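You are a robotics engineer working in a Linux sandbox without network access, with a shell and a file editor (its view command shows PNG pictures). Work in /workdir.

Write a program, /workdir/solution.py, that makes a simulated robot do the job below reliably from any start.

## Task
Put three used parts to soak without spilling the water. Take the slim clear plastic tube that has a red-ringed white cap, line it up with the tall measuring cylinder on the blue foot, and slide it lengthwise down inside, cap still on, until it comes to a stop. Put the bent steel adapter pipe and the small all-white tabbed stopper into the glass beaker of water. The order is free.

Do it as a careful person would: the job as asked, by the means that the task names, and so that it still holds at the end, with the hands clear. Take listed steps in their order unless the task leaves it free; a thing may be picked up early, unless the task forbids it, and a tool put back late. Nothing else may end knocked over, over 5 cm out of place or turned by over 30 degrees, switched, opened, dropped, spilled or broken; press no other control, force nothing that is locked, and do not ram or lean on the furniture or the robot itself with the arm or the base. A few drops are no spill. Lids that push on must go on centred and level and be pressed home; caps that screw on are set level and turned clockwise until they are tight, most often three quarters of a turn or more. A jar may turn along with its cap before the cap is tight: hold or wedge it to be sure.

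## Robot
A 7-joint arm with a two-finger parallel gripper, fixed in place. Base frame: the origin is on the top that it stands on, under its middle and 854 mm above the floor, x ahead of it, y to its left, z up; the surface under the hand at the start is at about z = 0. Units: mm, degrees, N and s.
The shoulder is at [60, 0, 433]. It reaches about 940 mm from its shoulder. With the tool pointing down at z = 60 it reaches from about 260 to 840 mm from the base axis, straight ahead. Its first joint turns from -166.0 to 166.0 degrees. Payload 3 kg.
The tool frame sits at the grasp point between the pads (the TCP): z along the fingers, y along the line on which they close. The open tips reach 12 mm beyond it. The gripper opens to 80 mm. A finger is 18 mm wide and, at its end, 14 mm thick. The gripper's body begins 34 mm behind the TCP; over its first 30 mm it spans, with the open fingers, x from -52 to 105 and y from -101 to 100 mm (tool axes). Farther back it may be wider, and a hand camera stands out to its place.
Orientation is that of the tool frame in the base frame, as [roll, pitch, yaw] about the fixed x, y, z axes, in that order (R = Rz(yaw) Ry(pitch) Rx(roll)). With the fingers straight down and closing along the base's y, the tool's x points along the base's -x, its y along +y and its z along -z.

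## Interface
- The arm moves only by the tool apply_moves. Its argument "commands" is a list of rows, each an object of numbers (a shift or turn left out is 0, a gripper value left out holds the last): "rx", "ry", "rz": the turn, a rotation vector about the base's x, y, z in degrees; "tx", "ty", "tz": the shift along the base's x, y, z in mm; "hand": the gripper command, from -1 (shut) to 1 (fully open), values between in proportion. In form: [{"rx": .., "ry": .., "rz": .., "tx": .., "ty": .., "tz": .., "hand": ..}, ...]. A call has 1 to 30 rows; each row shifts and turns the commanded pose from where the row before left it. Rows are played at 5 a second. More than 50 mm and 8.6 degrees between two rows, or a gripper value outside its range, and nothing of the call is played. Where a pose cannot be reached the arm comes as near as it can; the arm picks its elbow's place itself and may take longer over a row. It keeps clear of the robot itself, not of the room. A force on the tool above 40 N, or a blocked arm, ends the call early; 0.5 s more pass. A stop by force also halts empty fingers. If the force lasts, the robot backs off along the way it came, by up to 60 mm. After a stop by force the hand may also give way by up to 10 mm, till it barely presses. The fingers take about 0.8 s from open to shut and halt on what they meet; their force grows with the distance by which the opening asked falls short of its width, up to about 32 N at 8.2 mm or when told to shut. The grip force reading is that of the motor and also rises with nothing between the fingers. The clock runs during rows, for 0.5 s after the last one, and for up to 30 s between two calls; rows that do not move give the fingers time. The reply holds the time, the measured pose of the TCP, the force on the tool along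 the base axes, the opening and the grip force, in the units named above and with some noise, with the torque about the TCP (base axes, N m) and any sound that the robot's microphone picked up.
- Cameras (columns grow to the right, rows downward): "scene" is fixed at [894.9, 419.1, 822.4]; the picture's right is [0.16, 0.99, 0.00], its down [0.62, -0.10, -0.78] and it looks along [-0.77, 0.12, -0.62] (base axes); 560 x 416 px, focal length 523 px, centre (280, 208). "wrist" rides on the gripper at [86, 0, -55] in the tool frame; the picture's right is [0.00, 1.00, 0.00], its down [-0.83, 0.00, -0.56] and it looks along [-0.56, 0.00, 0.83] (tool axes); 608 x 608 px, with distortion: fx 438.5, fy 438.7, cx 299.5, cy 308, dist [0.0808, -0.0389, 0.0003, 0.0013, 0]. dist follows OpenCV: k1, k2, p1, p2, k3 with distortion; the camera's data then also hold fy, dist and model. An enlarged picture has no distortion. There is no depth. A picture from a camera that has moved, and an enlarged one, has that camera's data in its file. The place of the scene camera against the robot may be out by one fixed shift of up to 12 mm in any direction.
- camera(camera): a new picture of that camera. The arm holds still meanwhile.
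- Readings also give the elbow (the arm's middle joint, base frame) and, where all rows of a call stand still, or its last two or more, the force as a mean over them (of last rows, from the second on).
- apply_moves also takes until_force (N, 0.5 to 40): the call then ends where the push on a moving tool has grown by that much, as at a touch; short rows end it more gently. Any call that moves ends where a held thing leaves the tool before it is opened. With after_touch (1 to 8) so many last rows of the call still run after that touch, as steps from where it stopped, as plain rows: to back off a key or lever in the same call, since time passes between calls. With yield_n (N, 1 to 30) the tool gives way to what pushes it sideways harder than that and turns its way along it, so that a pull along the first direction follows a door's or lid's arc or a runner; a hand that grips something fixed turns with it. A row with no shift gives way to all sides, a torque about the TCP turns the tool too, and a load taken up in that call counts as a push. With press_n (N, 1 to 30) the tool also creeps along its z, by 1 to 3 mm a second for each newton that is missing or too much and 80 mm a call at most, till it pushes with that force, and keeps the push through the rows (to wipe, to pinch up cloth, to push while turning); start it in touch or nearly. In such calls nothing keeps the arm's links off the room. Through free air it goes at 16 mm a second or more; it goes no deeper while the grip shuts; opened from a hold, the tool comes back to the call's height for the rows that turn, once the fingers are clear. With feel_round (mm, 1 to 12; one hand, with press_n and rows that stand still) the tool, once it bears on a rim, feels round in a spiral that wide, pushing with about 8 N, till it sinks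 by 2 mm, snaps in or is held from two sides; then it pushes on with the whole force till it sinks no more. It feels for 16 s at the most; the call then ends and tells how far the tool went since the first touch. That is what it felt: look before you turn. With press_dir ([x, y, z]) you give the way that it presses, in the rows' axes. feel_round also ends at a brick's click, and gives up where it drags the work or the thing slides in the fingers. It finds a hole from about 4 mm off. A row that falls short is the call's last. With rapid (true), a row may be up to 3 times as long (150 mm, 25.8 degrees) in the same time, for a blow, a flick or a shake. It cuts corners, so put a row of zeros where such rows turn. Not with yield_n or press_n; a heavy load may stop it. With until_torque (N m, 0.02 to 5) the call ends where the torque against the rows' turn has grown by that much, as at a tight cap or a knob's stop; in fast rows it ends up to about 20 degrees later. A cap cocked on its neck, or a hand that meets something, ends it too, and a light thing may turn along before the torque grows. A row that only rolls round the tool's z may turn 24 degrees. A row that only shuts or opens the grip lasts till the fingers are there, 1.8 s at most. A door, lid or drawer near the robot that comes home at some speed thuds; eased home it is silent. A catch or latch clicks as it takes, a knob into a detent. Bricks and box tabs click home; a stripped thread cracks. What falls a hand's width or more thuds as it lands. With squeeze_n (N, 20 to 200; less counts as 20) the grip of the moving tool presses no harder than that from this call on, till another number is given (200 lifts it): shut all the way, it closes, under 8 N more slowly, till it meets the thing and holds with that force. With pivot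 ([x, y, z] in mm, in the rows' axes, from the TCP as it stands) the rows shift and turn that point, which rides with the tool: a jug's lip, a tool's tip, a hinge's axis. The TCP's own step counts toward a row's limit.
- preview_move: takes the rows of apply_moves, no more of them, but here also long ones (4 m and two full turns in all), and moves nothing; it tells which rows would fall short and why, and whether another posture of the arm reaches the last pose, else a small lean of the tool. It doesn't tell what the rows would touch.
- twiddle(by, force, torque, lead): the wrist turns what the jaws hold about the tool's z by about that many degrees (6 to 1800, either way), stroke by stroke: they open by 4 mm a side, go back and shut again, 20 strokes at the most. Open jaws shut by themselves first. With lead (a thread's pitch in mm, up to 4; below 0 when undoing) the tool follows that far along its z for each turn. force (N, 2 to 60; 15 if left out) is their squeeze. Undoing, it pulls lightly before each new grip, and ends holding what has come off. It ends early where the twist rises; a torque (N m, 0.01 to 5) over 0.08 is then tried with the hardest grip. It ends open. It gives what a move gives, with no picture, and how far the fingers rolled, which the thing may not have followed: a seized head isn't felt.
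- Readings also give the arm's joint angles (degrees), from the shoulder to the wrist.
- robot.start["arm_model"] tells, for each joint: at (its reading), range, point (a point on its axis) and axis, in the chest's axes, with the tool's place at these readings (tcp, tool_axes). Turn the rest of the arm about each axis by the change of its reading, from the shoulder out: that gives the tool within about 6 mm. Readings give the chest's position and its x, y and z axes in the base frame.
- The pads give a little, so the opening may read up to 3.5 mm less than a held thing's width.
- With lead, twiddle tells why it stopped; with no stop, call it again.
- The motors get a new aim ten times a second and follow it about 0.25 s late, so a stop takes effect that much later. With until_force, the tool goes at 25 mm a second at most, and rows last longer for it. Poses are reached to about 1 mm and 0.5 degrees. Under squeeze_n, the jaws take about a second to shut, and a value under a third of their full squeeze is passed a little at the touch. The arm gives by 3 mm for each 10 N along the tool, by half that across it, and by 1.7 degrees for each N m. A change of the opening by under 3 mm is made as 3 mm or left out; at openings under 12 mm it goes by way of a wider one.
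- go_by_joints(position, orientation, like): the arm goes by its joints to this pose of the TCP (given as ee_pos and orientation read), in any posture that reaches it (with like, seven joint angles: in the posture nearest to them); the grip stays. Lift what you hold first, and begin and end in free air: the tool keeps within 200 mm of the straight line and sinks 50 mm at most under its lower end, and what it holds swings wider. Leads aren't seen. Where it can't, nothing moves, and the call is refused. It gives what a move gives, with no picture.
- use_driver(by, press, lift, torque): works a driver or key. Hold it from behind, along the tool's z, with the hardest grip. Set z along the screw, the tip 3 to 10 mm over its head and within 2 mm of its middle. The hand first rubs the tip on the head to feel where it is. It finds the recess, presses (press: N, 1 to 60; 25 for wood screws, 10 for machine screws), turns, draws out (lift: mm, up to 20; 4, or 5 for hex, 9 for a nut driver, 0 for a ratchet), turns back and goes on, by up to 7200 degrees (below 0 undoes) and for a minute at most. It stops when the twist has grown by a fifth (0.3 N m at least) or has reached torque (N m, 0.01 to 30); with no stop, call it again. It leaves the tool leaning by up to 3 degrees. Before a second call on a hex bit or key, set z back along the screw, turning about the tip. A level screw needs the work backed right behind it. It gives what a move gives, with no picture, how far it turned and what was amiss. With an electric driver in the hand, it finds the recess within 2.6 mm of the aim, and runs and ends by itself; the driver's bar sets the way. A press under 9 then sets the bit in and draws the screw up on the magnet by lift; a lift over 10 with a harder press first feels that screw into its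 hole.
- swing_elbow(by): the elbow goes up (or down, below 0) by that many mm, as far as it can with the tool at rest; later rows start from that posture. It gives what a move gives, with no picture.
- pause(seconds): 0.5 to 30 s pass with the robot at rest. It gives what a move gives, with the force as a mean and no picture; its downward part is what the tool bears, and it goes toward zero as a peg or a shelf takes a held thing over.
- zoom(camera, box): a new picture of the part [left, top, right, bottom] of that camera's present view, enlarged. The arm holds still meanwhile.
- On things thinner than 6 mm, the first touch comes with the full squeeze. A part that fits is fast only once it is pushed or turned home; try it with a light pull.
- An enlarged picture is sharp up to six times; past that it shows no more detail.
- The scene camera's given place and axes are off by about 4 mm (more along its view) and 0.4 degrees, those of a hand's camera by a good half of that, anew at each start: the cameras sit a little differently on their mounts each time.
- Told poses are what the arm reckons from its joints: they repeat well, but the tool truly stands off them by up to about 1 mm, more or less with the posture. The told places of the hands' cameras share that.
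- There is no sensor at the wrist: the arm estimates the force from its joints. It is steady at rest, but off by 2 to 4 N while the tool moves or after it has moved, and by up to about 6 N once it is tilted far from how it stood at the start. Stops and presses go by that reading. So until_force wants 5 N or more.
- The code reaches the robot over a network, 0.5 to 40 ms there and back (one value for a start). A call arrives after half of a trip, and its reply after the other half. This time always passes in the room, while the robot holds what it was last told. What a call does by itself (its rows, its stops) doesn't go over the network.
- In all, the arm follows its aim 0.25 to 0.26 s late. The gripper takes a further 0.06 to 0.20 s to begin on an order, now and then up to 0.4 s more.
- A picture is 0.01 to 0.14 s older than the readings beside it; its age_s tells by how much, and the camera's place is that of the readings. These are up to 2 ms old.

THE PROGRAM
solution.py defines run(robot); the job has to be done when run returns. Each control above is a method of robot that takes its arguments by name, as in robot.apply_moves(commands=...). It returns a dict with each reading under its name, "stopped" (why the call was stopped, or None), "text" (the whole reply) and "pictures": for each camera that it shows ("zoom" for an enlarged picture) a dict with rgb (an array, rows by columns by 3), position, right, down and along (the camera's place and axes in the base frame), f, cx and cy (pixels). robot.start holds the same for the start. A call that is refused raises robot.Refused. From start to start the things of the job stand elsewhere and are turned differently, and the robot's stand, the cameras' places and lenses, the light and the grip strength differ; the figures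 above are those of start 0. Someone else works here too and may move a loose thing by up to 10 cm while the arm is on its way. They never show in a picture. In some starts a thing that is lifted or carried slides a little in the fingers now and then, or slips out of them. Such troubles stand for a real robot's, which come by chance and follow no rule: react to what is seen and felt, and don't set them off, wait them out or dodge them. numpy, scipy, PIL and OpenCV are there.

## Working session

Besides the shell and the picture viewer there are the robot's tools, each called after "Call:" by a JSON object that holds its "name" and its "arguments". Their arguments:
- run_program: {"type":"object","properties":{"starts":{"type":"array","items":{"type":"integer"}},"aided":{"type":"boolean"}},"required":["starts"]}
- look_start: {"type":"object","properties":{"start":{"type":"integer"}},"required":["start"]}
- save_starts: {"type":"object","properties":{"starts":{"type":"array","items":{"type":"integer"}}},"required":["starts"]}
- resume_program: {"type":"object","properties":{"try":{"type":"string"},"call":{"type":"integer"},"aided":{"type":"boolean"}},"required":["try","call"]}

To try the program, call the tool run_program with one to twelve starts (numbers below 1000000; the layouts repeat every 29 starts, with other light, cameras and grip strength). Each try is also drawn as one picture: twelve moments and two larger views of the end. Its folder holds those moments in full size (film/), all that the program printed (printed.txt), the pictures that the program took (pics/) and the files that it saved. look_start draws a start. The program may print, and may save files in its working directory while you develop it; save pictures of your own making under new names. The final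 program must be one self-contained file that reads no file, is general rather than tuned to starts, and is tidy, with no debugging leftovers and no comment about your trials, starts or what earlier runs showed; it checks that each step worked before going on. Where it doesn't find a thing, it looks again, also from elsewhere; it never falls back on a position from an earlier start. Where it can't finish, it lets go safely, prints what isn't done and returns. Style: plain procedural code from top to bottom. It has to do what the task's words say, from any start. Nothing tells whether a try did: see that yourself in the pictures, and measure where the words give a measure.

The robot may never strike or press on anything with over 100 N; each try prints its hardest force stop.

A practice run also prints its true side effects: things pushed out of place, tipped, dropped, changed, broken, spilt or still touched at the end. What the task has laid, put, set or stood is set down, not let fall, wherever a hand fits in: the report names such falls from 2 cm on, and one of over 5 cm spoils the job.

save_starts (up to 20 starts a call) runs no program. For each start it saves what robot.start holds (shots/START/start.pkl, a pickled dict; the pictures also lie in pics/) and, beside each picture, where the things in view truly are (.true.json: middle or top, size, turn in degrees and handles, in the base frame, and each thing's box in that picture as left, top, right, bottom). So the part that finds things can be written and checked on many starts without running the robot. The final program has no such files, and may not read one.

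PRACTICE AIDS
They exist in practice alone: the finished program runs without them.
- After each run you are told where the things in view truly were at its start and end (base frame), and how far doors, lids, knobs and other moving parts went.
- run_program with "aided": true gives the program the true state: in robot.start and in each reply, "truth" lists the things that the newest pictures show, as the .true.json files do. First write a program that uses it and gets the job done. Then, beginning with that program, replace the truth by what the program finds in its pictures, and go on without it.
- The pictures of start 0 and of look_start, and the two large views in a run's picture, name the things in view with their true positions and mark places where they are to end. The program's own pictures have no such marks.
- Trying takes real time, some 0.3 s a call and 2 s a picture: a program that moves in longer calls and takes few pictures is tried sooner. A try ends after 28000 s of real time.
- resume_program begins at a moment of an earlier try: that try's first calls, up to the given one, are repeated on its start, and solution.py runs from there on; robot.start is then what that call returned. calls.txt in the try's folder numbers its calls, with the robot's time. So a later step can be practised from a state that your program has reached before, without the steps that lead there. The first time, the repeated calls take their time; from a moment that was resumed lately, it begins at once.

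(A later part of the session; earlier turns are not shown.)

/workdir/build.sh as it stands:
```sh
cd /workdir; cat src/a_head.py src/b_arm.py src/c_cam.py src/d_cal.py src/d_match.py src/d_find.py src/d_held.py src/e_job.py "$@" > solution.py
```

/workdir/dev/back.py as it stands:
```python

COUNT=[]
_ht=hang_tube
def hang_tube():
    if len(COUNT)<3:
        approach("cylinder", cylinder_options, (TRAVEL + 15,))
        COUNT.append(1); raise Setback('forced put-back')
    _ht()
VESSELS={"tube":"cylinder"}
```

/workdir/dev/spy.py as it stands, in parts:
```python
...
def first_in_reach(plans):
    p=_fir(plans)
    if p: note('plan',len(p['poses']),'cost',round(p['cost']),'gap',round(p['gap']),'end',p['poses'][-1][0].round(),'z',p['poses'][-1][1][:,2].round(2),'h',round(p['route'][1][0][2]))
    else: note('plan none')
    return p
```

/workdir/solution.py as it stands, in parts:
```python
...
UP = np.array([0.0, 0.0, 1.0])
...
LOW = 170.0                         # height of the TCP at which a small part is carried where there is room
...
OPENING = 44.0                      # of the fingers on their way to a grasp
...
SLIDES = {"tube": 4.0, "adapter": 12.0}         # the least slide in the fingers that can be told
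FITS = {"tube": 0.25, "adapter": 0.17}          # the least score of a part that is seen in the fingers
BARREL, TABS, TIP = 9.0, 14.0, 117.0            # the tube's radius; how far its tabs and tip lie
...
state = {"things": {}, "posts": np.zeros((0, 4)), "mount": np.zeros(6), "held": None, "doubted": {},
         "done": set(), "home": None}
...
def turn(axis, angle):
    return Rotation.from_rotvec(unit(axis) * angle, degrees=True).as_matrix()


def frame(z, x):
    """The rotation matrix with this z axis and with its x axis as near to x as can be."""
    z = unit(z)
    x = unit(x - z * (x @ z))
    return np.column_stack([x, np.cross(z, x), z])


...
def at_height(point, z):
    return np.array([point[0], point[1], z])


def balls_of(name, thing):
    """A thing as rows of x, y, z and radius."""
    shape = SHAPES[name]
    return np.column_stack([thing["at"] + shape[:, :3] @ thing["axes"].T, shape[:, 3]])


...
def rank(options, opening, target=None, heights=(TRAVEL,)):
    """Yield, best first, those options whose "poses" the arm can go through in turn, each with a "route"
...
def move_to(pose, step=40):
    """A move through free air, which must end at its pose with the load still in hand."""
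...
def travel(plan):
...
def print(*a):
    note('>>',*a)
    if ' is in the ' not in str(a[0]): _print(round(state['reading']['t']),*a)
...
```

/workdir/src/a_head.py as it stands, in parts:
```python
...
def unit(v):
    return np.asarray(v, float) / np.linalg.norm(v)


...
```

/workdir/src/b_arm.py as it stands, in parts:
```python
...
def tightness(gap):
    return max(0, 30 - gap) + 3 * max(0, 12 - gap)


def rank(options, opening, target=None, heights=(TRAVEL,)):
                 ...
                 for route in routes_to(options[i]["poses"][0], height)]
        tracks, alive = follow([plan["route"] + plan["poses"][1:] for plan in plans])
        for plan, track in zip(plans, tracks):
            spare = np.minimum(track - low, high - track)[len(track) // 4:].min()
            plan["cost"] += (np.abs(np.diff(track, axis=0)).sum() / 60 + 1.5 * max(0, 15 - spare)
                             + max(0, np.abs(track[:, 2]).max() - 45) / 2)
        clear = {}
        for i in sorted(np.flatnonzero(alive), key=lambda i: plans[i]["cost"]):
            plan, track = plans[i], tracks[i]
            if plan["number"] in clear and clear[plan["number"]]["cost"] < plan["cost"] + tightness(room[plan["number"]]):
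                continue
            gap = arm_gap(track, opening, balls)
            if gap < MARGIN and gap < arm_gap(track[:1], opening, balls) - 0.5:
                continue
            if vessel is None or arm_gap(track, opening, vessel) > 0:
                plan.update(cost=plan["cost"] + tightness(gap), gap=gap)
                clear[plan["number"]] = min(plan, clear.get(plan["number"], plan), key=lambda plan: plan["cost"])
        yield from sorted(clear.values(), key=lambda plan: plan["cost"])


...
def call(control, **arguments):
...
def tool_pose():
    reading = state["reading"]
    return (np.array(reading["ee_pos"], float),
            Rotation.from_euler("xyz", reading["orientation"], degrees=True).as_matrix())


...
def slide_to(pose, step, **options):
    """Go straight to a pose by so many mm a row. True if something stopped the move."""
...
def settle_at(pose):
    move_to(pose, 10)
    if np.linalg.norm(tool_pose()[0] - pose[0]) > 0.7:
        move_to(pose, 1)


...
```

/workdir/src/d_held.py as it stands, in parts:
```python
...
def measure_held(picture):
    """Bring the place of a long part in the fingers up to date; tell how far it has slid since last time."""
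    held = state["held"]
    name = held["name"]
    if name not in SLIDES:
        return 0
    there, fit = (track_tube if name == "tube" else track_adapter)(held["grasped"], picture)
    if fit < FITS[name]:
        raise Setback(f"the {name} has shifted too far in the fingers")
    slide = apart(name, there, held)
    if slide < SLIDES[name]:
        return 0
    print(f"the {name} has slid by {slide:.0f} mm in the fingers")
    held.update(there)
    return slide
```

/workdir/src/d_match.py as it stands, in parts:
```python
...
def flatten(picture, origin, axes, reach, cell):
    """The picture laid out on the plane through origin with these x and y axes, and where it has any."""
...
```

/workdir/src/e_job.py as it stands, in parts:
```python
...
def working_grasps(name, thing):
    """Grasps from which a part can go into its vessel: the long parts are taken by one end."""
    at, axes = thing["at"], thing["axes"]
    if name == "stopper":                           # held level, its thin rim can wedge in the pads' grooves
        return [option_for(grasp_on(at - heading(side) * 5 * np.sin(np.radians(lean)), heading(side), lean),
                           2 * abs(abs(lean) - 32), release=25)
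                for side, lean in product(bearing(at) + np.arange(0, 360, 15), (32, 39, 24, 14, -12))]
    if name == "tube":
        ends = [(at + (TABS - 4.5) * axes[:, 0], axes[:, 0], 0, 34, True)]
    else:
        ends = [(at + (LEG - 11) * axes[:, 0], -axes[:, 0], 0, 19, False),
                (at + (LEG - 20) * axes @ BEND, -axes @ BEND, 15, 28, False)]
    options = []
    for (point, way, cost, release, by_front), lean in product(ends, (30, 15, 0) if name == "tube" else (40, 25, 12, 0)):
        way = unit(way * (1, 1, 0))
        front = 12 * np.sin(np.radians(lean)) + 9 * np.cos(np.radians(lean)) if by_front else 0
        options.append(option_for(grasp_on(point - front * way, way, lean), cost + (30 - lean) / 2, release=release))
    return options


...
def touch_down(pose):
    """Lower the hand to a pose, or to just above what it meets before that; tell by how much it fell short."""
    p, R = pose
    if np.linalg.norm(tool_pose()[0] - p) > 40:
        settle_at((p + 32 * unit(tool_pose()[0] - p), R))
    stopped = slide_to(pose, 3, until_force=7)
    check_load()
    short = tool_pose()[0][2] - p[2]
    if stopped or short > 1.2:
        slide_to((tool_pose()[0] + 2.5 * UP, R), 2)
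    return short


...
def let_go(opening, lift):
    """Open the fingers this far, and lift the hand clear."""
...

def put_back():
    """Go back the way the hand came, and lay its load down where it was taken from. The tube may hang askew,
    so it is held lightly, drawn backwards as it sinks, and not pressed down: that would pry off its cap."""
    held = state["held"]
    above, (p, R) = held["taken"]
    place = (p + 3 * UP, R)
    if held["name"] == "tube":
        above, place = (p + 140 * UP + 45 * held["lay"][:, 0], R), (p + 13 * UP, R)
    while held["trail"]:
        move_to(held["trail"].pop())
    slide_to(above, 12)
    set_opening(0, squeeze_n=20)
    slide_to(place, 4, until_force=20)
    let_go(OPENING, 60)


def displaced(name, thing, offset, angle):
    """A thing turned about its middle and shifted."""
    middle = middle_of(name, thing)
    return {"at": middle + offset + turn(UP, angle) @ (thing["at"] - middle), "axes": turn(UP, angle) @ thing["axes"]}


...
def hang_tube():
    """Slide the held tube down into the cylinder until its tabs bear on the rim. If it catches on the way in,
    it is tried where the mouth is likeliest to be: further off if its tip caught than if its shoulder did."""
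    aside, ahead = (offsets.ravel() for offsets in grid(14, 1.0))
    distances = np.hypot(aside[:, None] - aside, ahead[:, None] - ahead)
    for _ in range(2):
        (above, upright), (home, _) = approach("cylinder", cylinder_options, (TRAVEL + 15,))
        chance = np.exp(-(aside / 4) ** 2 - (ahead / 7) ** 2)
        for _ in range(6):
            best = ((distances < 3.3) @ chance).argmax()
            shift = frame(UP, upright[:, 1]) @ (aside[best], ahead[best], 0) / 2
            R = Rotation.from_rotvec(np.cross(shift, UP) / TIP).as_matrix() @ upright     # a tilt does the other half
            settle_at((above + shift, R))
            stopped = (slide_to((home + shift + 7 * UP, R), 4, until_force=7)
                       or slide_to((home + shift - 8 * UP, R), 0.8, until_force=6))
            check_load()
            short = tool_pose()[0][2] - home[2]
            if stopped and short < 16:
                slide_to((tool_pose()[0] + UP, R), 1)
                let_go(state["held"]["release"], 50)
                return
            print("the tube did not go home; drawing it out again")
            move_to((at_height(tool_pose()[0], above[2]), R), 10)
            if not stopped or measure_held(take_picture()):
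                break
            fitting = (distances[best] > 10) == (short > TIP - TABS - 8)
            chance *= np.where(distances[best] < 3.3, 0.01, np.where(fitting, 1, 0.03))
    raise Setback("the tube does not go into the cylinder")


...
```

Call:
{"name": "run_program", "arguments": {"starts": [116,135,156], "aided": true}}

```text
start 116: the program ran to its end; ended at 144 s after 103 calls; force stops 0; side effects: none; picture: runs/042_start116/film.png
truly, at the start (base frame, mm): plastic reservoir tube middle [366.0, 497.0, 9.0], turned -135.0 degrees; measuring cylinder middle [296.0, 803.0, 121.0], turned 74.0 degrees; white tabbed stopper middle [6.0, 603.0, 6.0], turned 8.0 degrees; lab beaker middle [233.0, 591.0, 44.0], turned 155.0 degrees; bent steel adapter middle [68.0, 359.0, 5.0], turned -135.0 degrees; front carton flap middle [592.0, 455.0, 314.0], turned to 104.0 degrees (shut 0.0, open 180.0); back carton flap middle [639.0, 408.0, 314.0], turned to 104.0 degrees (shut 0.0, open 180.0)
truly, at the end (base frame, mm): plastic reservoir tube middle [296.0, 803.0, 196.0], turned -137.0 degrees; measuring cylinder middle [296.0, 803.0, 121.0], turned 74.0 degrees; white tabbed stopper middle [6.0, 603.0, 6.0], turned 8.0 degrees; lab beaker middle [233.0, 591.0, 44.0], turned 155.0 degrees; bent steel adapter middle [68.0, 359.0, 5.0], turned -135.0 degrees; red-ringed cap middle [296.0, 803.0, 255.0], turned -137.0 degrees
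truly, parts that move: front carton flap turns from 0 (shut) to 180 (open) degrees: 104 at the start, 104 to 104 on the way, 104 at the end; back carton flap turns from 0 (shut) to 180 (open) degrees: 104 at the start, 104 to 104 on the way, 104 at the end
85 the tube has slid by 11 mm in the fingers
92 the tube has slid by 106 mm in the fingers
114 the tube did not go home; drawing it out again

start 135: the program ran to its end; ended at 150 s after 105 calls; force stops 0; side effects: none; picture: runs/042_start135/film.png
truly, at the start (base frame, mm): plastic reservoir tube middle [402.0, 461.0, 9.0], turned -135.0 degrees; measuring cylinder middle [332.0, 648.0, 121.0], turned 158.0 degrees; white tabbed stopper middle [147.0, 374.0, 6.0], turned -26.0 degrees; lab beaker middle [6.0, 481.0, 44.0], turned -137.0 degrees; bent steel adapter middle [104.0, 324.0, 5.0], turned -135.0 degrees
truly, at the end (base frame, mm): plastic reservoir tube middle [331.0, 649.0, 196.0], turned -134.0 degrees; measuring cylinder middle [332.0, 648.0, 121.0], turned 158.0 degrees; white tabbed stopper middle [147.0, 374.0, 6.0], turned -26.0 degrees; lab beaker middle [6.0, 481.0, 44.0], turned -137.0 degrees; bent steel adapter middle [104.0, 324.0, 5.0], turned -135.0 degrees; red-ringed cap middle [331.0, 649.0, 255.0], turned -134.0 degrees; front carton flap middle [627.0, 420.0, 314.0], turned to 104.0 degrees (shut 0.0, open 180.0)
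truly, parts that move: front carton flap turns from 0 (shut) to 180 (open) degrees: 104 at the start, 104 to 104 on the way, 104 at the end; back carton flap turns from 0 (shut) to 180 (open) degrees: 104 at the start, 104 to 104 on the way, 104 at the end; valve knob turns from 0 (shut) to 180 (open) degrees: -0 at the start, -0 to -0 on the way, -0 at the end
82 the tube has slid by 7 mm in the fingers
110 the tube did not go home; drawing it out again
120 the tube did not go home; drawing it out again

start 156: the program ran to its end; ended at 382 s after 244 calls; force stops 0; side effects: none; picture: runs/042_start156/film.png
truly, at the start (base frame, mm): plastic reservoir tube middle [610.0, 42.0, 9.0], turned 180.0 degrees; measuring cylinder middle [711.0, 150.0, 121.0], turned -138.0 degrees; white tabbed stopper middle [647.0, 263.0, 6.0], turned 97.0 degrees; lab beaker middle [237.0, 268.0, 44.0], turned 156.0 degrees; bent steel adapter middle [302.0, 155.0, 5.0], turned 180.0 degrees
truly, at the end (base frame, mm): plastic reservoir tube middle [714.0, 149.0, 196.0], turned 165.0 degrees; measuring cylinder middle [711.0, 150.0, 121.0], turned -138.0 degrees; white tabbed stopper middle [647.0, 263.0, 6.0], turned 97.0 degrees; lab beaker middle [237.0, 268.0, 44.0], turned 156.0 degrees; bent steel adapter middle [302.0, 155.0, 5.0], turned 180.0 degrees; red-ringed cap middle [714.0, 149.0, 255.0], turned 165.0 degrees; tall carton middle [740.0, -180.0, 150.0], turned 180.0 degrees
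truly, parts that move: front carton flap turns from 0 (shut) to 180 (open) degrees: 104 at the start, 104 to 104 on the way, 104 at the end; back carton flap turns from 0 (shut) to 180 (open) degrees: 104 at the start, 104 to 104 on the way, 104 at the end
64 moving the tube to where it can be taken properly
120 the tube has slid by 7 mm in the fingers
133 the tube has slid by 87 mm in the fingers
150 the tube has slid by 5 mm in the fingers
168 the tube did not go home; drawing it out again
170 the tube has slid by 10 mm in the fingers
185 the tube has slid by 7 mm in the fingers
206 the tube did not go home; drawing it out again
216 MOVED cylinder [711.0, 150.0, 121.0] -138.0 -> [710.0, 146.0, 122.0] -138.0 2 apply_moves tool [708.1, 133.4, 372.5]
216 the tube did not go home; drawing it out again
217 MOVED cylinder [710.0, 146.0, 122.0] -138.0 -> [711.0, 150.0, 121.0] -138.0 0 apply_moves tool [706.8, 133.0, 394.5]
218 the tube has slid by 20 mm in the fingers
218 the tube does not go into the cylinder
305 the tube has slid by 7 mm in the fingers
338 the tube did not go home; drawing it out again
348 the tube did not go home; drawing it out again
```

```bash
cd /workdir && grep "track\|SLID\|stop\|>>\|forced" runs/042_start156/notes.txt | cut -c1-150 | sed -n 3,42p; echo; grep "track\|SLID\|stop\|>>\|forced" runs/042_start116/notes.txt | cut -c1-150
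```

```text
82 stop [610.4, 50.7, 11.7] [0.5, -0.3, 1.2] 44.1 stopped in row 11: the force on the tool changed by as much 
89 stop [610.6, 11.2, 14.5] [1.4, -1.2, 1.1] 17.1 stopped in row 7: the force on the tool changed by as much a
114 stop [609.2, 66.3, 11.7] [-1.0, -2.5, 0.8] 44.1 stopped in row 11: the force on the tool changed by as much 
120 track tube 0.86 slide 0.3 [array([ 0.6,  1.3, -0.6]), array([ 0.3,  1.3, -0.6])]
120 forced error [np.int64(-7)]
120 >> the tube has slid by 7 mm in the fingers
126 SLID tube [65. -1.  5.] [50.  1. 57.] z 266.1 w 15.9
133 track tube 0.43 slide 80.4 [array([-0.9, -0.6, -0.2]), array([ 22.7,  -1.9, -71.2])]
133 >> the tube has slid by 87 mm in the fingers
150 track tube 0.43 slide 9.7 [array([ 2.1,  0.1, -0.8]), array([-4.8,  1.1,  4.4])]
150 >> the tube has slid by 5 mm in the fingers
160 track tube 0.45 slide 6.3 [array([ 2.6, -0.7, -1.3]), array([-0.9, -0.7,  3.4])]
168 SLID tube [50.  1. 58.] [51. -0. 56.] z 361.5 w 15.9
168 stop [701.2, 136.8, 361.5] [0.3, -2.6, 6.0] 15.9 stopped in row 11: the force on the tool changed by as much 
168 >> the tube did not go home; drawing it out again
170 track tube 0.43 slide 10.3 [array([-0.6, -0.4,  0.7]), array([-2.4, -0.8,  6.2])]
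170 >> the tube has slid by 10 mm in the fingers
185 track tube 0.44 slide 8.4 [array([-0.9, -0.4,  0. ]), array([-6.6, -0.9,  4.5])]
185 >> the tube has slid by 7 mm in the fingers
198 track tube 0.47 slide 7.8 [array([ 0.7, -0. , -0.5]), array([-3.7,  0.5,  5.3])]
206 stop [708.7, 135.8, 362.0] [-0.9, 0.3, 3.2] 15.9 stopped in row 11: the force on the tool changed by as much 
206 >> the tube did not go home; drawing it out again
209 track tube 0.45 slide 8.8 [array([ 1.6, -0.5, -0.3]), array([-3.6,  0. ,  6.2])]
216 SLID tube [52.  0. 55.] [57.  1. 47.] z 372.5 w 15.9
216 >> MOVED cylinder [711.0, 150.0, 121.0] -138.0 -> [710.0, 146.0, 122.0] -138.0 2 apply_moves tool [708.1, 133.4, 372.5]
216 stop [708.1, 133.4, 372.5] [1.3, -2.7, 1.5] 15.9 stopped in row 8: the force on the tool changed by as much a
216 >> the tube did not go home; drawing it out again
217 >> MOVED cylinder [710.0, 146.0, 122.0] -138.0 -> [711.0, 150.0, 121.0] -138.0 0 apply_moves tool [706.8, 133.0, 394.5]
218 track tube 0.4 slide 26.9 [array([ 1.6, -1.4,  0. ]), array([-12.8,  -1.4,  20.3])]
218 >> the tube has slid by 20 mm in the fingers
218 >> the tube does not go into the cylinder
270 SLID tube [58.  0. 47.] [66. -0. 24.] z 38.7 w 16.2
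272 SLID tube [66. -0. 24.] [67. -1. 13.] z 23.3 w 16.5
299 stop [609.0, 60.6, 11.7] [0.3, -3.0, 0.9] 44.4 stopped in row 11: the force on the tool changed by as much 
305 track tube 0.93 slide 0.3 [array([-0.4,  0.6, -0.1]), array([-0.2,  0.6, -0.1])]
305 >> the tube has slid by 7 mm in the fingers
319 track tube 0.83 slide 6.9 [array([-2.3,  0.1, -0.5]), array([-1.5, -0.4,  5.8])]
324 SLID tube [65.  1.  4.] [64.  0.  5.] z 415.5 w 16.2
331 track tube 0.74 slide 7.4 [array([ 0.4,  1. , -0.7]), array([0.3, 1. , 6.2])]
338 stop [709.8, 144.2, 350.6] [-0.9, -1.6, 7.5] 16.2 stopped in row 11: the force on the tool changed by as much 

40 chart ['cylinder 0.80 [ 0. -1.]', 'beaker 0.34 [-3.  1.]', 'stopper 0.93 [0. 1.]', 'adapter 0.39 [-0.8  1.2]', 'tube 0.45 [-0. -1.]'] 421 [ 1.84  0
85 track tube 0.78 slide 0.0 [array([-1.4, -0.9, -0.6]), array([-1.4, -0.9, -0.6])]
85 forced error [np.int64(-11)]
85 >> the tube has slid by 11 mm in the fingers
87 SLID tube [65.  0. -0.] [60.  0. 33.] z 170.1 w 16.5
89 SLID tube [60.  0. 33.] [42.  0. 60.] z 264.8 w 16.5
92 track tube 0.34 slide 96.9 [array([ 0.2, -2.1, -0.3]), array([ 37.1,  -1.1, -82.2])]
92 >> the tube has slid by 106 mm in the fingers
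106 track tube 0.33 slide 9.6 [array([ 0. , -1. ,  0.5]), array([-7.2, -1.5,  5.2])]
114 stop [297.1, 798.4, 370.3] [-0.9, -0.8, 1.0] 16.5 stopped in row 8: the force on the tool changed by as much a
114 >> the tube did not go home; drawing it out again
116 track tube 0.34 slide 9.7 [array([ 0.1, -0.9,  0.1]), array([-7.2, -1.4,  5.2])]
131 stop [295.0, 804.4, 269.1] [-1.0, -0.1, -0.2] 16.5 stopped in row 12: the force on the tool changed by as much 
142 >> the tube is in the cylinder
```

```bash
cd /workdir && bash build.sh dev/spy.py dev/back.py
```

```text
(no output)
```

Call:
{"name": "run_program", "arguments": {"starts": [152,130], "aided": true}}

```text
start 152: the program ran to its end; ended at 590 s after 390 calls; force stops 0; side effects: reservoir/cap came off; picture: runs/043_start152/film.png
truly, at the start (base frame, mm): plastic reservoir tube middle [331.0, 532.0, 9.0], turned -135.0 degrees; measuring cylinder middle [176.0, 605.0, 121.0], turned 56.0 degrees; white tabbed stopper middle [377.0, 655.0, 6.0], turned -166.0 degrees; lab beaker middle [36.0, 693.0, 44.0], turned 39.0 degrees; bent steel adapter middle [33.0, 394.0, 5.0], turned -135.0 degrees
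truly, at the end (base frame, mm): plastic reservoir tube middle [165.0, 581.0, 196.0], turned -130.0 degrees; measuring cylinder middle [176.0, 605.0, 121.0], turned 56.0 degrees; white tabbed stopper middle [377.0, 655.0, 6.0], turned -166.0 degrees; lab beaker middle [36.0, 693.0, 44.0], turned 39.0 degrees; bent steel adapter middle [33.0, 394.0, 5.0], turned -135.0 degrees
truly, parts that move: front carton flap turns from 0 (shut) to 180 (open) degrees: 104 at the start, 104 to 104 on the way, 104 at the end; back carton flap turns from 0 (shut) to 180 (open) degrees: 104 at the start, 104 to 104 on the way, 104 at the end
109 forced put-back
195 forced put-back
257 the tube has slid by 28 mm in the fingers
290 forced put-back
356 the tube has slid by 8 mm in the fingers
388 the tube has shifted too far in the fingers
438 searching the bench for the tube
466 searching the bench for the tube
500 the tube is nowhere to be seen
516 searching the bench for the tube
548 searching the bench for the tube
583 the tube is nowhere to be seen
590 not done: the tube is not in the cylinder

start 130: the program ran to its end; ended at 358 s after 257 calls; force stops 0; side effects: none; picture: runs/043_start130/film.png
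truly, at the start (base frame, mm): plastic reservoir tube middle [610.0, 92.0, 9.0], turned 180.0 degrees; measuring cylinder middle [571.0, 413.0, 121.0], turned 154.0 degrees; white tabbed stopper middle [444.0, 401.0, 6.0], turned -80.0 degrees; lab beaker middle [336.0, 402.0, 44.0], turned -146.0 degrees; bent steel adapter middle [302.0, 205.0, 5.0], turned 180.0 degrees; front carton flap middle [740.0, -97.0, 314.0], turned to 104.0 degrees (shut 0.0, open 180.0); back carton flap middle [740.0, -164.0, 314.0], turned to 104.0 degrees (shut 0.0, open 180.0); tall carton middle [740.0, -130.0, 150.0], turned 180.0 degrees
truly, at the end (base frame, mm): plastic reservoir tube middle [572.0, 415.0, 196.0], turned -149.0 degrees; measuring cylinder middle [571.0, 413.0, 121.0], turned 154.0 degrees; white tabbed stopper middle [444.0, 401.0, 6.0], turned -80.0 degrees; lab beaker middle [336.0, 402.0, 44.0], turned -146.0 degrees; bent steel adapter middle [302.0, 205.0, 5.0], turned 180.0 degrees; red-ringed cap middle [572.0, 415.0, 255.0], turned -149.0 degrees
truly, parts that move: front carton flap turns from 0 (shut) to 180 (open) degrees: 104 at the start, 104 to 104 on the way, 104 at the end; back carton flap turns from 0 (shut) to 180 (open) degrees: 104 at the start, 104 to 104 on the way, 104 at the end
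101 forced put-back
177 forced put-back
253 forced put-back
```

```bash
cd /workdir && grep "track\|SLID\|stop\|>>\|forced\|MOVED\|fit tube" runs/043_start152/notes.txt | cut -c1-160 | awk '$1>240 && $1<440'
```

```text
246 fit tube 1.09 [-3.3  3. ] rough 1.1 cam z 134
256 SLID tube [66.  0.  1.] [65.  1. 18.] z 79.7 w 16.3
257 track tube 0.7 slide 28.5 [array([-0.5,  0.5,  4.8]), array([  0.7,  -0.7, -22.1])]
257 >> the tube has slid by 28 mm in the fingers
273 track tube 0.7 slide 1.5 [array([-1.6,  0.3,  2.9]), array([-1.2,  1.5,  3.5])]
290 track tube 0.7 slide 2.0 [array([-1.1,  0.5,  2. ]), array([-1.3,  0.7,  3.8])]
290 >> forced put-back
324 SLID tube [65.  1. 18.] [67.  2. 12.] z 23.7 w 16.7
335 fit tube 1.10 [-0.7  2.6] rough 0.8 cam z 450
345 fit tube 1.06 [-4.7  4.6] rough 1.1 cam z 134
355 SLID tube [66.  0.  0.] [66.  1.  4.] z 79.1 w 16.3
356 track tube 0.79 slide 8.1 [array([-2.8, -1. ,  0.7]), array([-2.7, -0.7, -6.8])]
356 >> the tube has slid by 8 mm in the fingers
372 track tube 0.56 slide 3.3 [array([-2.8,  0.1, -1.5]), array([-2.7,  1.9,  1. ])]
386 SLID tube [68. -3.  3.] [219.  23.  11.] z 415.1 w 16.3
386 SLID tube [219.  23.  11.] [186.  24.   9.] z 382.1 w 16.3
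388 track tube 0.14 slide 64.0 [array([-127.1,  -26.7,  -61.3]), array([-121.7,  -28.7,   -2.6])]
388 >> the tube has shifted too far in the fingers
394 SLID tube [186.  23.   9.] [218.  24.  12.] z 414.7 w 16.3
398 SLID tube [218.  24.  12.] [ 122. -167.   84.] z 415.0 w 16.3
402 SLID tube [ 122. -167.   84.] [ -68. -122.  182.] z 414.6 w 16.3
402 SLID tube [ -68. -122.  182.] [ -43. -107.  140.] z 362.8 w 16.3
406 SLID tube [ -43. -107.  140.] [ 29.   7. 177.] z 351.0 w 16.3
409 SLID tube [ 29.   7. 177.] [-82.  90. 143.] z 339.8 w 16.3
413 SLID tube [-82.  90. 143.] [-129.   87.  -47.] z 149.8 w 16.3
420 SLID tube [-129.   87.  -47.] [ -90.   88. -157.] z 38.4 w 16.7
422 SLID tube [ -90.   88. -157.] [ -85.   91. -172.] z 23.5 w 16.7
433 fit tube 0.08 [170.1 -45.1] rough 0.1 cam z 450
438 >> searching the bench for the tube
```

```bash
cd /workdir && python - <<'E'
def sub(f,a,b):
    s=open(f).read(); assert s.count(a)==1,(f,a,s.count(a)); open(f,'w').write(s.replace(a,b))
s=open('src/e_job.py').read()
i=s.index('def put_back():'); j=s.index('def displaced(')
s=s[:i]+'''def laying_options():
    """Ways to lay down a long part that may have turned in the fingers. The hand turns to bring it level:
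    pressing it flat on the bench would pry the cap off the tube."""
    held = state["held"]
    p, taken = held["taken"][1]
    balls = balls_of(held["name"], held)
    options = []
    for angle, spare in product(range(-40, 71, 5), (4, 12, 20, 30, 40)):
        R = taken @ turn((0, 1, 0), angle)
        heights = balls[:, :3] @ R[2]
        z = max(p[2], (balls[:, 3] - heights).max()) + spare
        options.append({"cost": 4 * (z + heights.mean()), "poses": [(at_height(p, z + 70), R), (at_height(p, z), R)]})
    return options


def put_back():
    """Go back the way the hand came, and lay its load down where it was taken from."""
    held = state["held"]
    while held["trail"]:
        move_to(held["trail"].pop())
    plan = held["name"] in SLIDES and first_in_reach(rank(laying_options(), OPENING, None, (LOW,)))
    plan = plan or {"route": held["taken"][:1], "poses": held["taken"]}
    travel(plan)
    touch_down(plan["poses"][1])
    let_go(OPENING, 60)


'''+s[j:]
open('src/e_job.py','w').write(s)
sub('src/d_held.py','''    if fit < FITS[name]:
''','''    if fit < FITS[name]:
        if name == "tube":                          # its print is lost from sight once it hangs along the fingers
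            held["axes"] = frame((1, 0, 0), UP)
''')
E
bash build.sh dev/spy.py dev/back.py; python -c "import ast;ast.parse(open('solution.py').read())"
```

```text
(no output)
```

Call:
{"name": "run_program", "arguments": {"starts": [152,116,156], "aided": true}}

```text
start 152: the program ran to its end; ended at 416 s after 270 calls; force stops 0; side effects: none; picture: runs/044_start152/film.png
truly, at the start (base frame, mm): plastic reservoir tube middle [331.0, 532.0, 9.0], turned -135.0 degrees; measuring cylinder middle [176.0, 605.0, 121.0], turned 56.0 degrees; white tabbed stopper middle [377.0, 655.0, 6.0], turned -166.0 degrees; lab beaker middle [36.0, 693.0, 44.0], turned 39.0 degrees; bent steel adapter middle [33.0, 394.0, 5.0], turned -135.0 degrees
truly, at the end (base frame, mm): plastic reservoir tube middle [176.0, 604.0, 196.0], turned -104.0 degrees; measuring cylinder middle [176.0, 605.0, 121.0], turned 56.0 degrees; white tabbed stopper middle [377.0, 655.0, 6.0], turned -166.0 degrees; lab beaker middle [36.0, 693.0, 44.0], turned 39.0 degrees; bent steel adapter middle [33.0, 394.0, 5.0], turned -135.0 degrees; red-ringed cap middle [176.0, 604.0, 255.0], turned -104.0 degrees; front carton flap middle [556.0, 490.0, 314.0], turned to 104.0 degrees (shut 0.0, open 180.0)
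truly, parts that move: front carton flap turns from 0 (shut) to 180 (open) degrees: 104 at the start, 104 to 104 on the way, 104 at the end; back carton flap turns from 0 (shut) to 180 (open) degrees: 104 at the start, 104 to 104 on the way, 104 at the end; valve knob turns from 0 (shut) to 180 (open) degrees: -0 at the start, -0 to -0 on the way, -0 at the end
86 the tube has slid by 84 mm in the fingers
118 forced put-back
202 forced put-back
291 forced put-back
380 the tube did not go home; drawing it out again
385 the tube did not go home; drawing it out again

start 116: the program ran to its end; ended at 436 s after 315 calls; force stops 0; side effects: none; picture: runs/044_start116/film.png
truly, at the start (base frame, mm): plastic reservoir tube middle [366.0, 497.0, 9.0], turned -135.0 degrees; measuring cylinder middle [296.0, 803.0, 121.0], turned 74.0 degrees; white tabbed stopper middle [6.0, 603.0, 6.0], turned 8.0 degrees; lab beaker middle [233.0, 591.0, 44.0], turned 155.0 degrees; bent steel adapter middle [68.0, 359.0, 5.0], turned -135.0 degrees; front carton flap middle [592.0, 455.0, 314.0], turned to 104.0 degrees (shut 0.0, open 180.0); back carton flap middle [639.0, 408.0, 314.0], turned to 104.0 degrees (shut 0.0, open 180.0)
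truly, at the end (base frame, mm): plastic reservoir tube middle [297.0, 801.0, 196.0], turned 165.0 degrees; measuring cylinder middle [296.0, 803.0, 121.0], turned 74.0 degrees; white tabbed stopper middle [6.0, 603.0, 6.0], turned 8.0 degrees; lab beaker middle [233.0, 591.0, 44.0], turned 155.0 degrees; bent steel adapter middle [68.0, 359.0, 5.0], turned -135.0 degrees; red-ringed cap middle [297.0, 801.0, 255.0], turned 165.0 degrees
truly, parts that move: front carton flap turns from 0 (shut) to 180 (open) degrees: 104 at the start, 104 to 104 on the way, 104 at the end; back carton flap turns from 0 (shut) to 180 (open) degrees: 104 at the start, 104 to 104 on the way, 104 at the end
86 stop [321.8, 543.0, 51.2] [0.2, 0.0, -1.2] 0.0 stopped in row 4: the held thing left the tool; the commande
88 the tube slipped out of the fingers
135 forced put-back
193 the tube has slid by 44 mm in the fingers
220 forced put-back
247 MOVED tube [359.0, 503.0, 29.0] -129.0 -> [358.0, 506.0, 10.0] -136.0 94 apply_moves tool [317.9, 545.8, 60.8]
256 moving the tube to where it can be taken properly
334 forced put-back

start 156: the program ran to its end; ended at 450 s after 289 calls; force stops 1, the hardest at 40 N; side effects: none; picture: runs/044_start156/film.png
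truly, at the start (base frame, mm): plastic reservoir tube middle [610.0, 42.0, 9.0], turned 180.0 degrees; measuring cylinder middle [711.0, 150.0, 121.0], turned -138.0 degrees; white tabbed stopper middle [647.0, 263.0, 6.0], turned 97.0 degrees; lab beaker middle [237.0, 268.0, 44.0], turned 156.0 degrees; bent steel adapter middle [302.0, 155.0, 5.0], turned 180.0 degrees
truly, at the end (base frame, mm): plastic reservoir tube middle [712.0, 147.0, 196.0], turned 165.0 degrees; measuring cylinder middle [711.0, 150.0, 121.0], turned -138.0 degrees; white tabbed stopper middle [647.0, 263.0, 6.0], turned 97.0 degrees; lab beaker middle [237.0, 268.0, 44.0], turned 156.0 degrees; bent steel adapter middle [302.0, 155.0, 5.0], turned 180.0 degrees; red-ringed cap middle [712.0, 147.0, 255.0], turned 165.0 degrees; tall carton middle [740.0, -180.0, 150.0], turned 180.0 degrees
truly, parts that move: front carton flap turns from 0 (shut) to 180 (open) degrees: 104 at the start, 104 to 104 on the way, 104 at the end; back carton flap turns from 0 (shut) to 180 (open) degrees: 104 at the start, 104 to 104 on the way, 104 at the end
68 moving the tube to where it can be taken properly
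150 forced put-back
239 forced put-back
329 forced put-back
387 stop [608.7, 64.7, 11.5] [0.0, 1.0, 1.4] 44.1 stopped in row 11: the force on the tool passed its limit at
```

```bash
cd /workdir && grep "track\|SLID\|stop\|>>\|forced\|MOVED\|fit " runs/044_start152/notes.txt | cut -c1-170 | awk '$1>325'; echo; grep "track\|SLID\|stop\|>>\|forced\|MOVED\|fit " runs/044_start152/notes.txt | cut -c1-170 | awk '$1>70 && $1<165'; echo; awk '$1>370 && $1<400' runs/044_start156/notes.txt | cut -c1-200
```

```text
332 fit tube 0.85 [-0.3 -0.9] rough 0.62 cam z 450
341 fit tube 0.81 [-2.8  1.1] rough 0.85 cam z 133
353 track tube 0.94 slide 0.6 [array([ 0.3, -2. ,  4.1]), array([ 0.6, -1.5,  4.1])]
365 fit cylinder 1.19 [ 1.7 -1.6] rough 0.41 cam z 450
365 track tube 0.77 slide 1.5 [array([-0.5, -0.2,  3.4]), array([-0.3,  1.3,  3.4])]
376 track tube 0.81 slide 0.4 [array([-0.9, -0.8,  3. ]), array([-1.1, -0.6,  3. ])]
380 stop [177.7, 603.9, 352.4] [0.6, 1.0, 4.1] 16.3 stopped in row 10: the force on the tool changed by as much 
380 >> the tube did not go home; drawing it out again
382 track tube 0.77 slide 0.0 [array([-0.2, -1.8,  3.5]), array([-0.2, -1.8,  3.5])]
385 stop [179.9, 602.4, 363.4] [2.7, -0.6, 4.4] 16.3 stopped in row 7: the force on the tool changed by as much a
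385 >> the tube did not go home; drawing it out again
387 track tube 0.76 slide 0.6 [array([-1.1, -1.2,  4.7]), array([-1.1, -1. ,  4.2])]
401 stop [174.8, 605.6, 262.1] [2.1, 1.1, 5.2] 16.3 stopped in row 11: the force on the tool changed by as much 
414 fit cylinder 0.96 [ 0.3 -0.7] rough 0.41 cam z 450
414 >> the tube is in the cylinder

75 fit tube 0.99 [-2.5  4.5] rough 1.05 cam z 133
85 SLID tube [65.  2.  0.] [51.  1. 46.] z 79.5 w 16.7
86 track tube 0.51 slide 83.9 [array([-1.1, -1.2,  4.8]), array([ 21.2,  -1.7, -70. ])]
86 >> the tube has slid by 84 mm in the fingers
102 fit cylinder 1.20 [ 2.  -1.6] rough 0.41 cam z 450
102 track tube 0.56 slide 1.3 [array([-3.2, -0.1,  4.7]), array([-2.8,  0.9,  4.9])]
118 track tube 0.52 slide 0.9 [array([-2.3, -0.9,  5.3]), array([-2.5, -0.6,  5.1])]
118 >> forced put-back
148 MOVED tube [323.0, 539.0, 39.0] -131.0 -> [322.0, 541.0, 10.0] -138.0 94 apply_moves tool [286.4, 579.3, 79.2]
157 fit tube 0.88 [-0.8  0. ] rough 0.62 cam z 450

372 fit tube 1.40 [-1.4 -0.6] rough 1.0 cam z 450
372 plan 2 cost 18 gap 37 end [609.  65.  10.] z [ 0. -0. -1.] h 400
381 fit tube 1.31 [-0.9  4.4] rough 1.4 cam z 134
387 >> stop [608.7, 64.7, 11.5] [0.0, 1.0, 1.4] 44.1 stopped in row 11: the force on the tool passed its limit at
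393 track tube 0.88 slide 0.6 [array([0.4, 0.5, 0.4]), array([0.9, 0.7, 0.4])]
393 plan 1 cost 62 gap 29 end [716.  98. 362.] z [ 0.53  0.33 -0.78] h 266
```

```bash
cd /workdir && python - <<'E'
def sub(f,a,b):
    s=open(f).read(); assert s.count(a)==1,(f,a,s.count(a)); open(f,'w').write(s.replace(a,b))
sub('src/e_job.py','''frame(UP, upright[:, 1]) @ (aside[best], ahead[best], 0) / 2''','''upright @ state["held"]["axes"] @ (0, aside[best], -ahead[best]) / 2''')
sub('src/e_job.py','''(ahead / 7) ** 2)''','''((ahead - 1) / 7) ** 2)''')
sub('src/e_job.py','''    if np.linalg.norm(tool_pose()[0] - p) > 40:
        settle_at((p + 32 * unit(tool_pose()[0] - p), R))
    stopped = slide_to(pose, 3, until_force=7)
''','''    back = tool_pose()[0] - p
    if np.linalg.norm(back) > 40:
        settle_at((p + 32 * unit(back), R))
    stopped = slide_to((p + 7 * unit(back), R), 4, until_force=7) or slide_to(pose, 1.2, until_force=7)
''')
E
bash build.sh dev/spy.py
```

```text
(no output)
```

Call:
{"name": "run_program", "arguments": {"starts": [133], "aided": true}}

```text
start 133: the program ran to its end; ended at 446 s after 325 calls; force stops 1, the hardest at 40 N; side effects: none; picture: runs/045_start133/film.png
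truly, at the start (base frame, mm): plastic reservoir tube middle [610.0, 142.0, 9.0], turned 180.0 degrees; measuring cylinder middle [715.0, 203.0, 121.0], turned -91.0 degrees; white tabbed stopper middle [793.0, 443.0, 6.0], turned -140.0 degrees; lab beaker middle [283.0, 373.0, 44.0], turned 19.0 degrees; bent steel adapter middle [302.0, 255.0, 5.0], turned 180.0 degrees
truly, at the end (base frame, mm): plastic reservoir tube middle [715.0, 200.0, 196.0], turned 151.0 degrees; measuring cylinder middle [715.0, 203.0, 121.0], turned -91.0 degrees; lab beaker middle [284.0, 373.0, 44.0], turned 19.0 degrees; red-ringed cap middle [715.0, 200.0, 255.0], turned 151.0 degrees; front carton flap middle [740.0, -47.0, 314.0], turned to 104.0 degrees (shut 0.0, open 180.0); back carton flap middle [740.0, -113.0, 314.0], turned to 104.0 degrees (shut 0.0, open 180.0); tall carton middle [740.0, -80.0, 150.0], turned 180.0 degrees
truly, parts that move: front carton flap turns from 0 (shut) to 180 (open) degrees: 104 at the start, 104 to 104 on the way, 104 at the end; back carton flap turns from 0 (shut) to 180 (open) degrees: 104 at the start, 104 to 104 on the way, 104 at the end; valve knob turns from 0 (shut) to 180 (open) degrees: -0 at the start, -0 to -0 on the way, -0 at the end
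64 moving the stopper to where it can be taken properly
162 moving the adapter to where it can be taken properly
295 moving the tube to where it can be taken properly
316 stop [612.1, 116.4, 12.7] [0.4, -0.7, 2.3] 38.0 stopped in row 1: the force on the tool passed its limit at 
316 the fingers missed the tube
324 moving the tube to where it can be taken properly
384 the tube has slid by 23 mm in the fingers
401 the tube has slid by 4 mm in the fingers
```

```bash
cd /workdir && grep "stop \|>>\|MOVED\|share\|fit " runs/045_start133/notes.txt | cut -c1-190
```

```text
64 fit stopper 0.96 [ 1.  -1.3] rough 1.3 cam z 450
64 >> moving the stopper to where it can be taken properly
77 fit stopper 0.93 [ 0.1 -1. ] rough 0.96 cam z 177
105 fit stopper 0.96 [ 0.8 -1.3] rough 1.28 cam z 449
112 fit stopper 0.87 [-1.  -0.7] rough 0.96 cam z 174
136 fit beaker 1.36 [3. 1.] rough 1.04 cam z 279
142 fit beaker 0.30 [ 1.2 -0.8] rough 1.36 cam z 181
156 fit beaker 1.18 [ 3.6 -0.1] rough 0.46 cam z 449
156 share stopper 0.104 [285.0, 377.0, 31.0]
156 >> the stopper is in the beaker
162 fit adapter 0.44 [0.1 0.5] rough 0.61 cam z 450
162 >> moving the adapter to where it can be taken properly
178 fit adapter 0.32 [ 1.1 -1. ] rough 0.44 cam z 134
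185 MOVED adapter [302.0, 255.0, 5.0] 180.0 -> [305.0, 252.0, 5.0] -169.0 93 apply_moves tool [319.3, 265.6, 9.3]
194 stop [424.3, 258.6, 9.5] [2.1, 0.1, 1.3] 12.0 stopped in row 6: the force on the tool changed by as much a
196 MOVED adapter [404.0, 257.0, 8.0] 151.0 -> [403.0, 259.0, 5.0] 150.0 92 apply_moves tool [424.3, 258.6, 11.5]
206 fit adapter 0.45 [0.2 1.6] rough 0.6 cam z 450
215 fit adapter 0.37 [1.2 2.1] rough 0.45 cam z 179
235 fit beaker 1.38 [ 2.8 -1.5] rough 0.97 cam z 280
244 fit beaker 0.23 [5.2 0.3] rough 1.38 cam z 192
251 fit beaker 1.39 [ 2.8 -1.5] rough 1.08 cam z 281
261 fit beaker 0.24 [4.9 0.3] rough 1.39 cam z 192
284 fit beaker 1.17 [1.5 0.8] rough 0.51 cam z 451
284 share adapter 0.09 [285.0, 375.0, 42.0]
284 >> the adapter is in the beaker
295 fit tube 1.18 [ 2.  -0.5] rough 0.95 cam z 451
295 >> moving the tube to where it can be taken properly
308 fit tube 1.22 [ 2. 12.] rough 1.18 cam z 133
316 MOVED tube [610.0, 142.0, 9.0] 180.0 -> [618.0, 142.0, 9.0] -179.0 90 apply_moves tool [612.1, 116.4, 12.7]
316 >> stop [612.1, 116.4, 12.7] [0.4, -0.7, 2.3] 38.0 stopped in row 1: the force on the tool passed its limit at 
316 >> the fingers missed the tube
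324 fit tube 1.16 [ 1.6 -1. ] rough 0.95 cam z 450
324 >> moving the tube to where it can be taken properly
337 fit tube 1.18 [ 1.6 10.5] rough 1.16 cam z 133
344 stop [620.5, 116.4, 12.6] [-0.5, 0.7, 1.0] 43.7 stopped in row 7: the force on the tool changed by as much a
352 stop [560.1, 81.2, 14.7] [0.2, 0.1, 1.9] 17.2 stopped in row 5: the force on the tool changed by as much a
354 MOVED tube [559.0, 106.0, 12.0] -179.0 -> [559.0, 105.0, 9.0] -178.0 89 apply_moves tool [560.0, 81.0, 17.2]
362 fit tube 1.44 [2.2 0.3] rough 1.26 cam z 450
371 fit tube 1.59 [2.2 2.3] rough 1.44 cam z 171
378 stop [558.7, 174.4, 15.1] [0.1, -0.5, 2.7] 44.2 stopped in row 6: the force on the tool changed by as much a
384 >> the tube has slid by 23 mm in the fingers
401 fit cylinder 1.11 [ 1.3 -2.5] rough 0.5 cam z 451
401 >> the tube has slid by 4 mm in the fingers
432 stop [706.9, 190.6, 267.5] [1.2, 0.4, 0.5] 16.1 stopped in row 10: the force on the tool changed by as much 
444 fit cylinder 0.88 [ 0.7 -0.8] rough 0.44 cam z 450
444 share tube 0.05 [715.0, 200.0, 196.0]
444 >> the tube is in the cylinder
```

```bash
cd /workdir && python - <<'E'
def sub(f,a,b):
    s=open(f).read(); assert s.count(a)==1,(f,a,s.count(a)); open(f,'w').write(s.replace(a,b))
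sub('src/e_job.py','''    if stopped or short > 1.2:
        slide_to((tool_pose()[0] + 2.5 * UP, R), 2)
''','''    if stopped or short > 1.2:                      # unless it was stopped, the arm still bears down
        slide_to((tool_pose()[0] + (2.3 if stopped else 2.3 + short) * UP, R), 2)
''')
E
bash build.sh && awk 'length>120{print FILENAME": "FNR": "length}' src/*.py; python - <<'E'
import ast,re
s=open('/workdir/solution.py').read(); t=ast.parse(s)
names=[]
for n in t.body:
    if isinstance(n,(ast.FunctionDef,ast.ClassDef)): names.append(n.name)
    elif isinstance(n,ast.Assign): names+= [x.id for tg in n.targets for x in ast.walk(tg) if isinstance(x,ast.Name)]
    elif isinstance(n,(ast.Import,ast.ImportFrom)): names+=[a.asname or a.name for a in n.names]
loads={x.id for x in ast.walk(t) if isinstance(x,ast.Name) and isinstance(x.ctx,ast.Load)}
print('unused top',[n for n in names if n not in loads])
for f in ast.walk(t):
    if isinstance(f,ast.FunctionDef):
        st={x.id for x in ast.walk(f) if isinstance(x,ast.Name) and isinstance(x.ctx,ast.Store)}|{a.arg for a in f.args.args}
        ld={x.id for x in ast.walk(f) if isinstance(x,ast.Name) and isinstance(x.ctx,ast.Load)}
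        u=st-ld-{'_'}
        if u: print(f.name,u)
        sh=st&set(names)
        if sh: print('shadow',f.name,sh)
E
awk 'length>120' src/*.py
```

```text
src/b_arm.py: 166: 122
src/c_cam.py: 25: 122
src/d_find.py: 7: 124
src/d_held.py: 13: 123
src/d_held.py: 43: 125
src/d_match.py: 46: 127
src/e_job.py: 29: 121
unused top ['run']
match {'score'}
            if plan["number"] in clear and clear[plan["number"]]["cost"] < plan["cost"] + tightness(room[plan["number"]]):
    picture = dict(call("camera", camera="wrist")["pictures"]["wrist"], tool=tool_pose(), width=state["reading"]["width"])
    (left, seen), (right, also_seen) = (flatten(picture, at_height(eye, 0), axes, 750, cell) for picture in (first, second))
    u, v = np.meshgrid(np.arange(24 - margins[0], 86 + margins[0], 0.25), np.arange(-7 - margins[1], 7 + margins[1], 0.25))
    way, normal = np.hstack([-np.cos(swept), np.sin(swept), 0 * swept]), np.hstack([np.sin(swept), np.cos(swept), 0 * swept])
        return [("line", np.abs(off) < max(0.8, 0.6 * cell), 0, 0.05, 0.7), ("faint", np.abs(off) < 1 + cell, outward, 0, 0.8),
    for (point, way, cost, release, by_front), lean in product(ends, (30, 15, 0) if name == "tube" else (40, 25, 12, 0)):
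```

```bash
cd /workdir && python - <<'E'
def sub(f,a,b):
    s=open(f).read(); assert s.count(a)==1,(f,a,s.count(a)); open(f,'w').write(s.replace(a,b))
sub('src/b_arm.py','''            plan, track = plans[i], tracks[i]
            if plan["number"] in clear and clear[plan["number"]]["cost"] < plan["cost"] + tightness(room[plan["number"]]):
''','''            plan, track, number = plans[i], tracks[i], plans[i]["number"]
            if number in clear and clear[number]["cost"] < plan["cost"] + tightness(room[number]):
''')
sub('src/b_arm.py','''clear[plan["number"]] = min(plan, clear.get(plan["number"], plan), key''','''clear[number] = min(plan, clear.get(number, plan), key''')
sub('src/c_cam.py','''    picture = dict(call("camera", camera="wrist")["pictures"]["wrist"], tool=tool_pose(), width=state["reading"]["width"])
''','''    reply = call("camera", camera="wrist")
    picture = dict(reply["pictures"]["wrist"], tool=tool_pose(), width=state["reading"]["width"])
''')
sub('src/d_find.py','''    (left, seen), (right, also_seen) = (flatten(picture, at_height(eye, 0), axes, 750, cell) for picture in (first, second))
''','''    left, seen = flatten(first, at_height(eye, 0), axes, 750, cell)
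    right, also_seen = flatten(second, at_height(eye, 0), axes, 750, cell)
''')
sub('src/d_held.py','''    u, v = np.meshgrid(np.arange(24 - margins[0], 86 + margins[0], 0.25), np.arange(-7 - margins[1], 7 + margins[1], 0.25))
''','''    u, v = np.meshgrid(np.arange(24 - margins[0], 86 + margins[0], 0.25),
                       np.arange(-7 - margins[1], 7 + margins[1], 0.25))
''')
sub('src/d_held.py','''    way, normal = np.hstack([-np.cos(swept), np.sin(swept), 0 * swept]), np.hstack([np.sin(swept), np.cos(swept), 0 * swept])
''','''    way = np.hstack([-np.cos(swept), np.sin(swept), 0 * swept])
    normal = np.hstack([np.sin(swept), np.cos(swept), 0 * swept])
''')
sub('src/d_match.py','''0.05, 0.7), ("faint", np.abs(off) < 1 + cell, outward, 0, 0.8),
                ("line", np.abs(off - 5.5)''','''0.05, 0.7),
                ("faint", np.abs(off) < 1 + cell, outward, 0, 0.8), ("line", np.abs(off - 5.5)''')
sub('src/e_job.py','''        ends = [(at + (TABS - 4.5) * axes[:, 0], axes[:, 0], 0, 34, True)]
    else:
''','''        leans = (30, 15, 0)
        ends = [(at + (TABS - 4.5) * axes[:, 0], axes[:, 0], 0, 34, True)]
    else:
        leans = (40, 25, 12, 0)
''')
sub('src/e_job.py','''product(ends, (30, 15, 0) if name == "tube" else (40, 25, 12, 0)):''','''product(ends, leans):''')
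E
bash build.sh && awk 'length>120' solution.py; python -c "import ast;ast.parse(open('solution.py').read())"; wc solution.py
```

```text
 1419  8768 68415 solution.py
```

Call:
{"name": "run_program", "arguments": {"starts": [203]}}

```text
start 203: the program ran to its end; ended at 276 s after 205 calls; force stops 0; side effects: none; picture: runs/046_start203/film.png
truly, at the start (base frame, mm): plastic reservoir tube middle [366.0, 497.0, 9.0], turned -135.0 degrees; measuring cylinder middle [296.0, 803.0, 121.0], turned 74.0 degrees; white tabbed stopper middle [6.0, 603.0, 6.0], turned 8.0 degrees; lab beaker middle [233.0, 591.0, 44.0], turned 155.0 degrees; bent steel adapter middle [68.0, 359.0, 5.0], turned -135.0 degrees
truly, at the end (base frame, mm): plastic reservoir tube middle [296.0, 801.0, 196.0], turned -120.0 degrees; measuring cylinder middle [296.0, 803.0, 121.0], turned 74.0 degrees; white tabbed stopper middle [215.0, 603.0, 33.0], turned 6.0 degrees; lab beaker middle [233.0, 591.0, 44.0], turned 155.0 degrees; bent steel adapter middle [232.0, 592.0, 42.0], turned 1.0 degrees; red-ringed cap middle [296.0, 801.0, 255.0], turned -120.0 degrees
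truly, parts that move: front carton flap turns from 0 (shut) to 180 (open) degrees: 104 at the start, 104 to 104 on the way, 104 at the end; back carton flap turns from 0 (shut) to 180 (open) degrees: 104 at the start, 104 to 104 on the way, 104 at the end; valve knob turns from 0 (shut) to 180 (open) degrees: -0 at the start, -0 to -0 on the way, -0 at the end
the stopper is in the beaker
the adapter is in the beaker
the tube is in the cylinder
```

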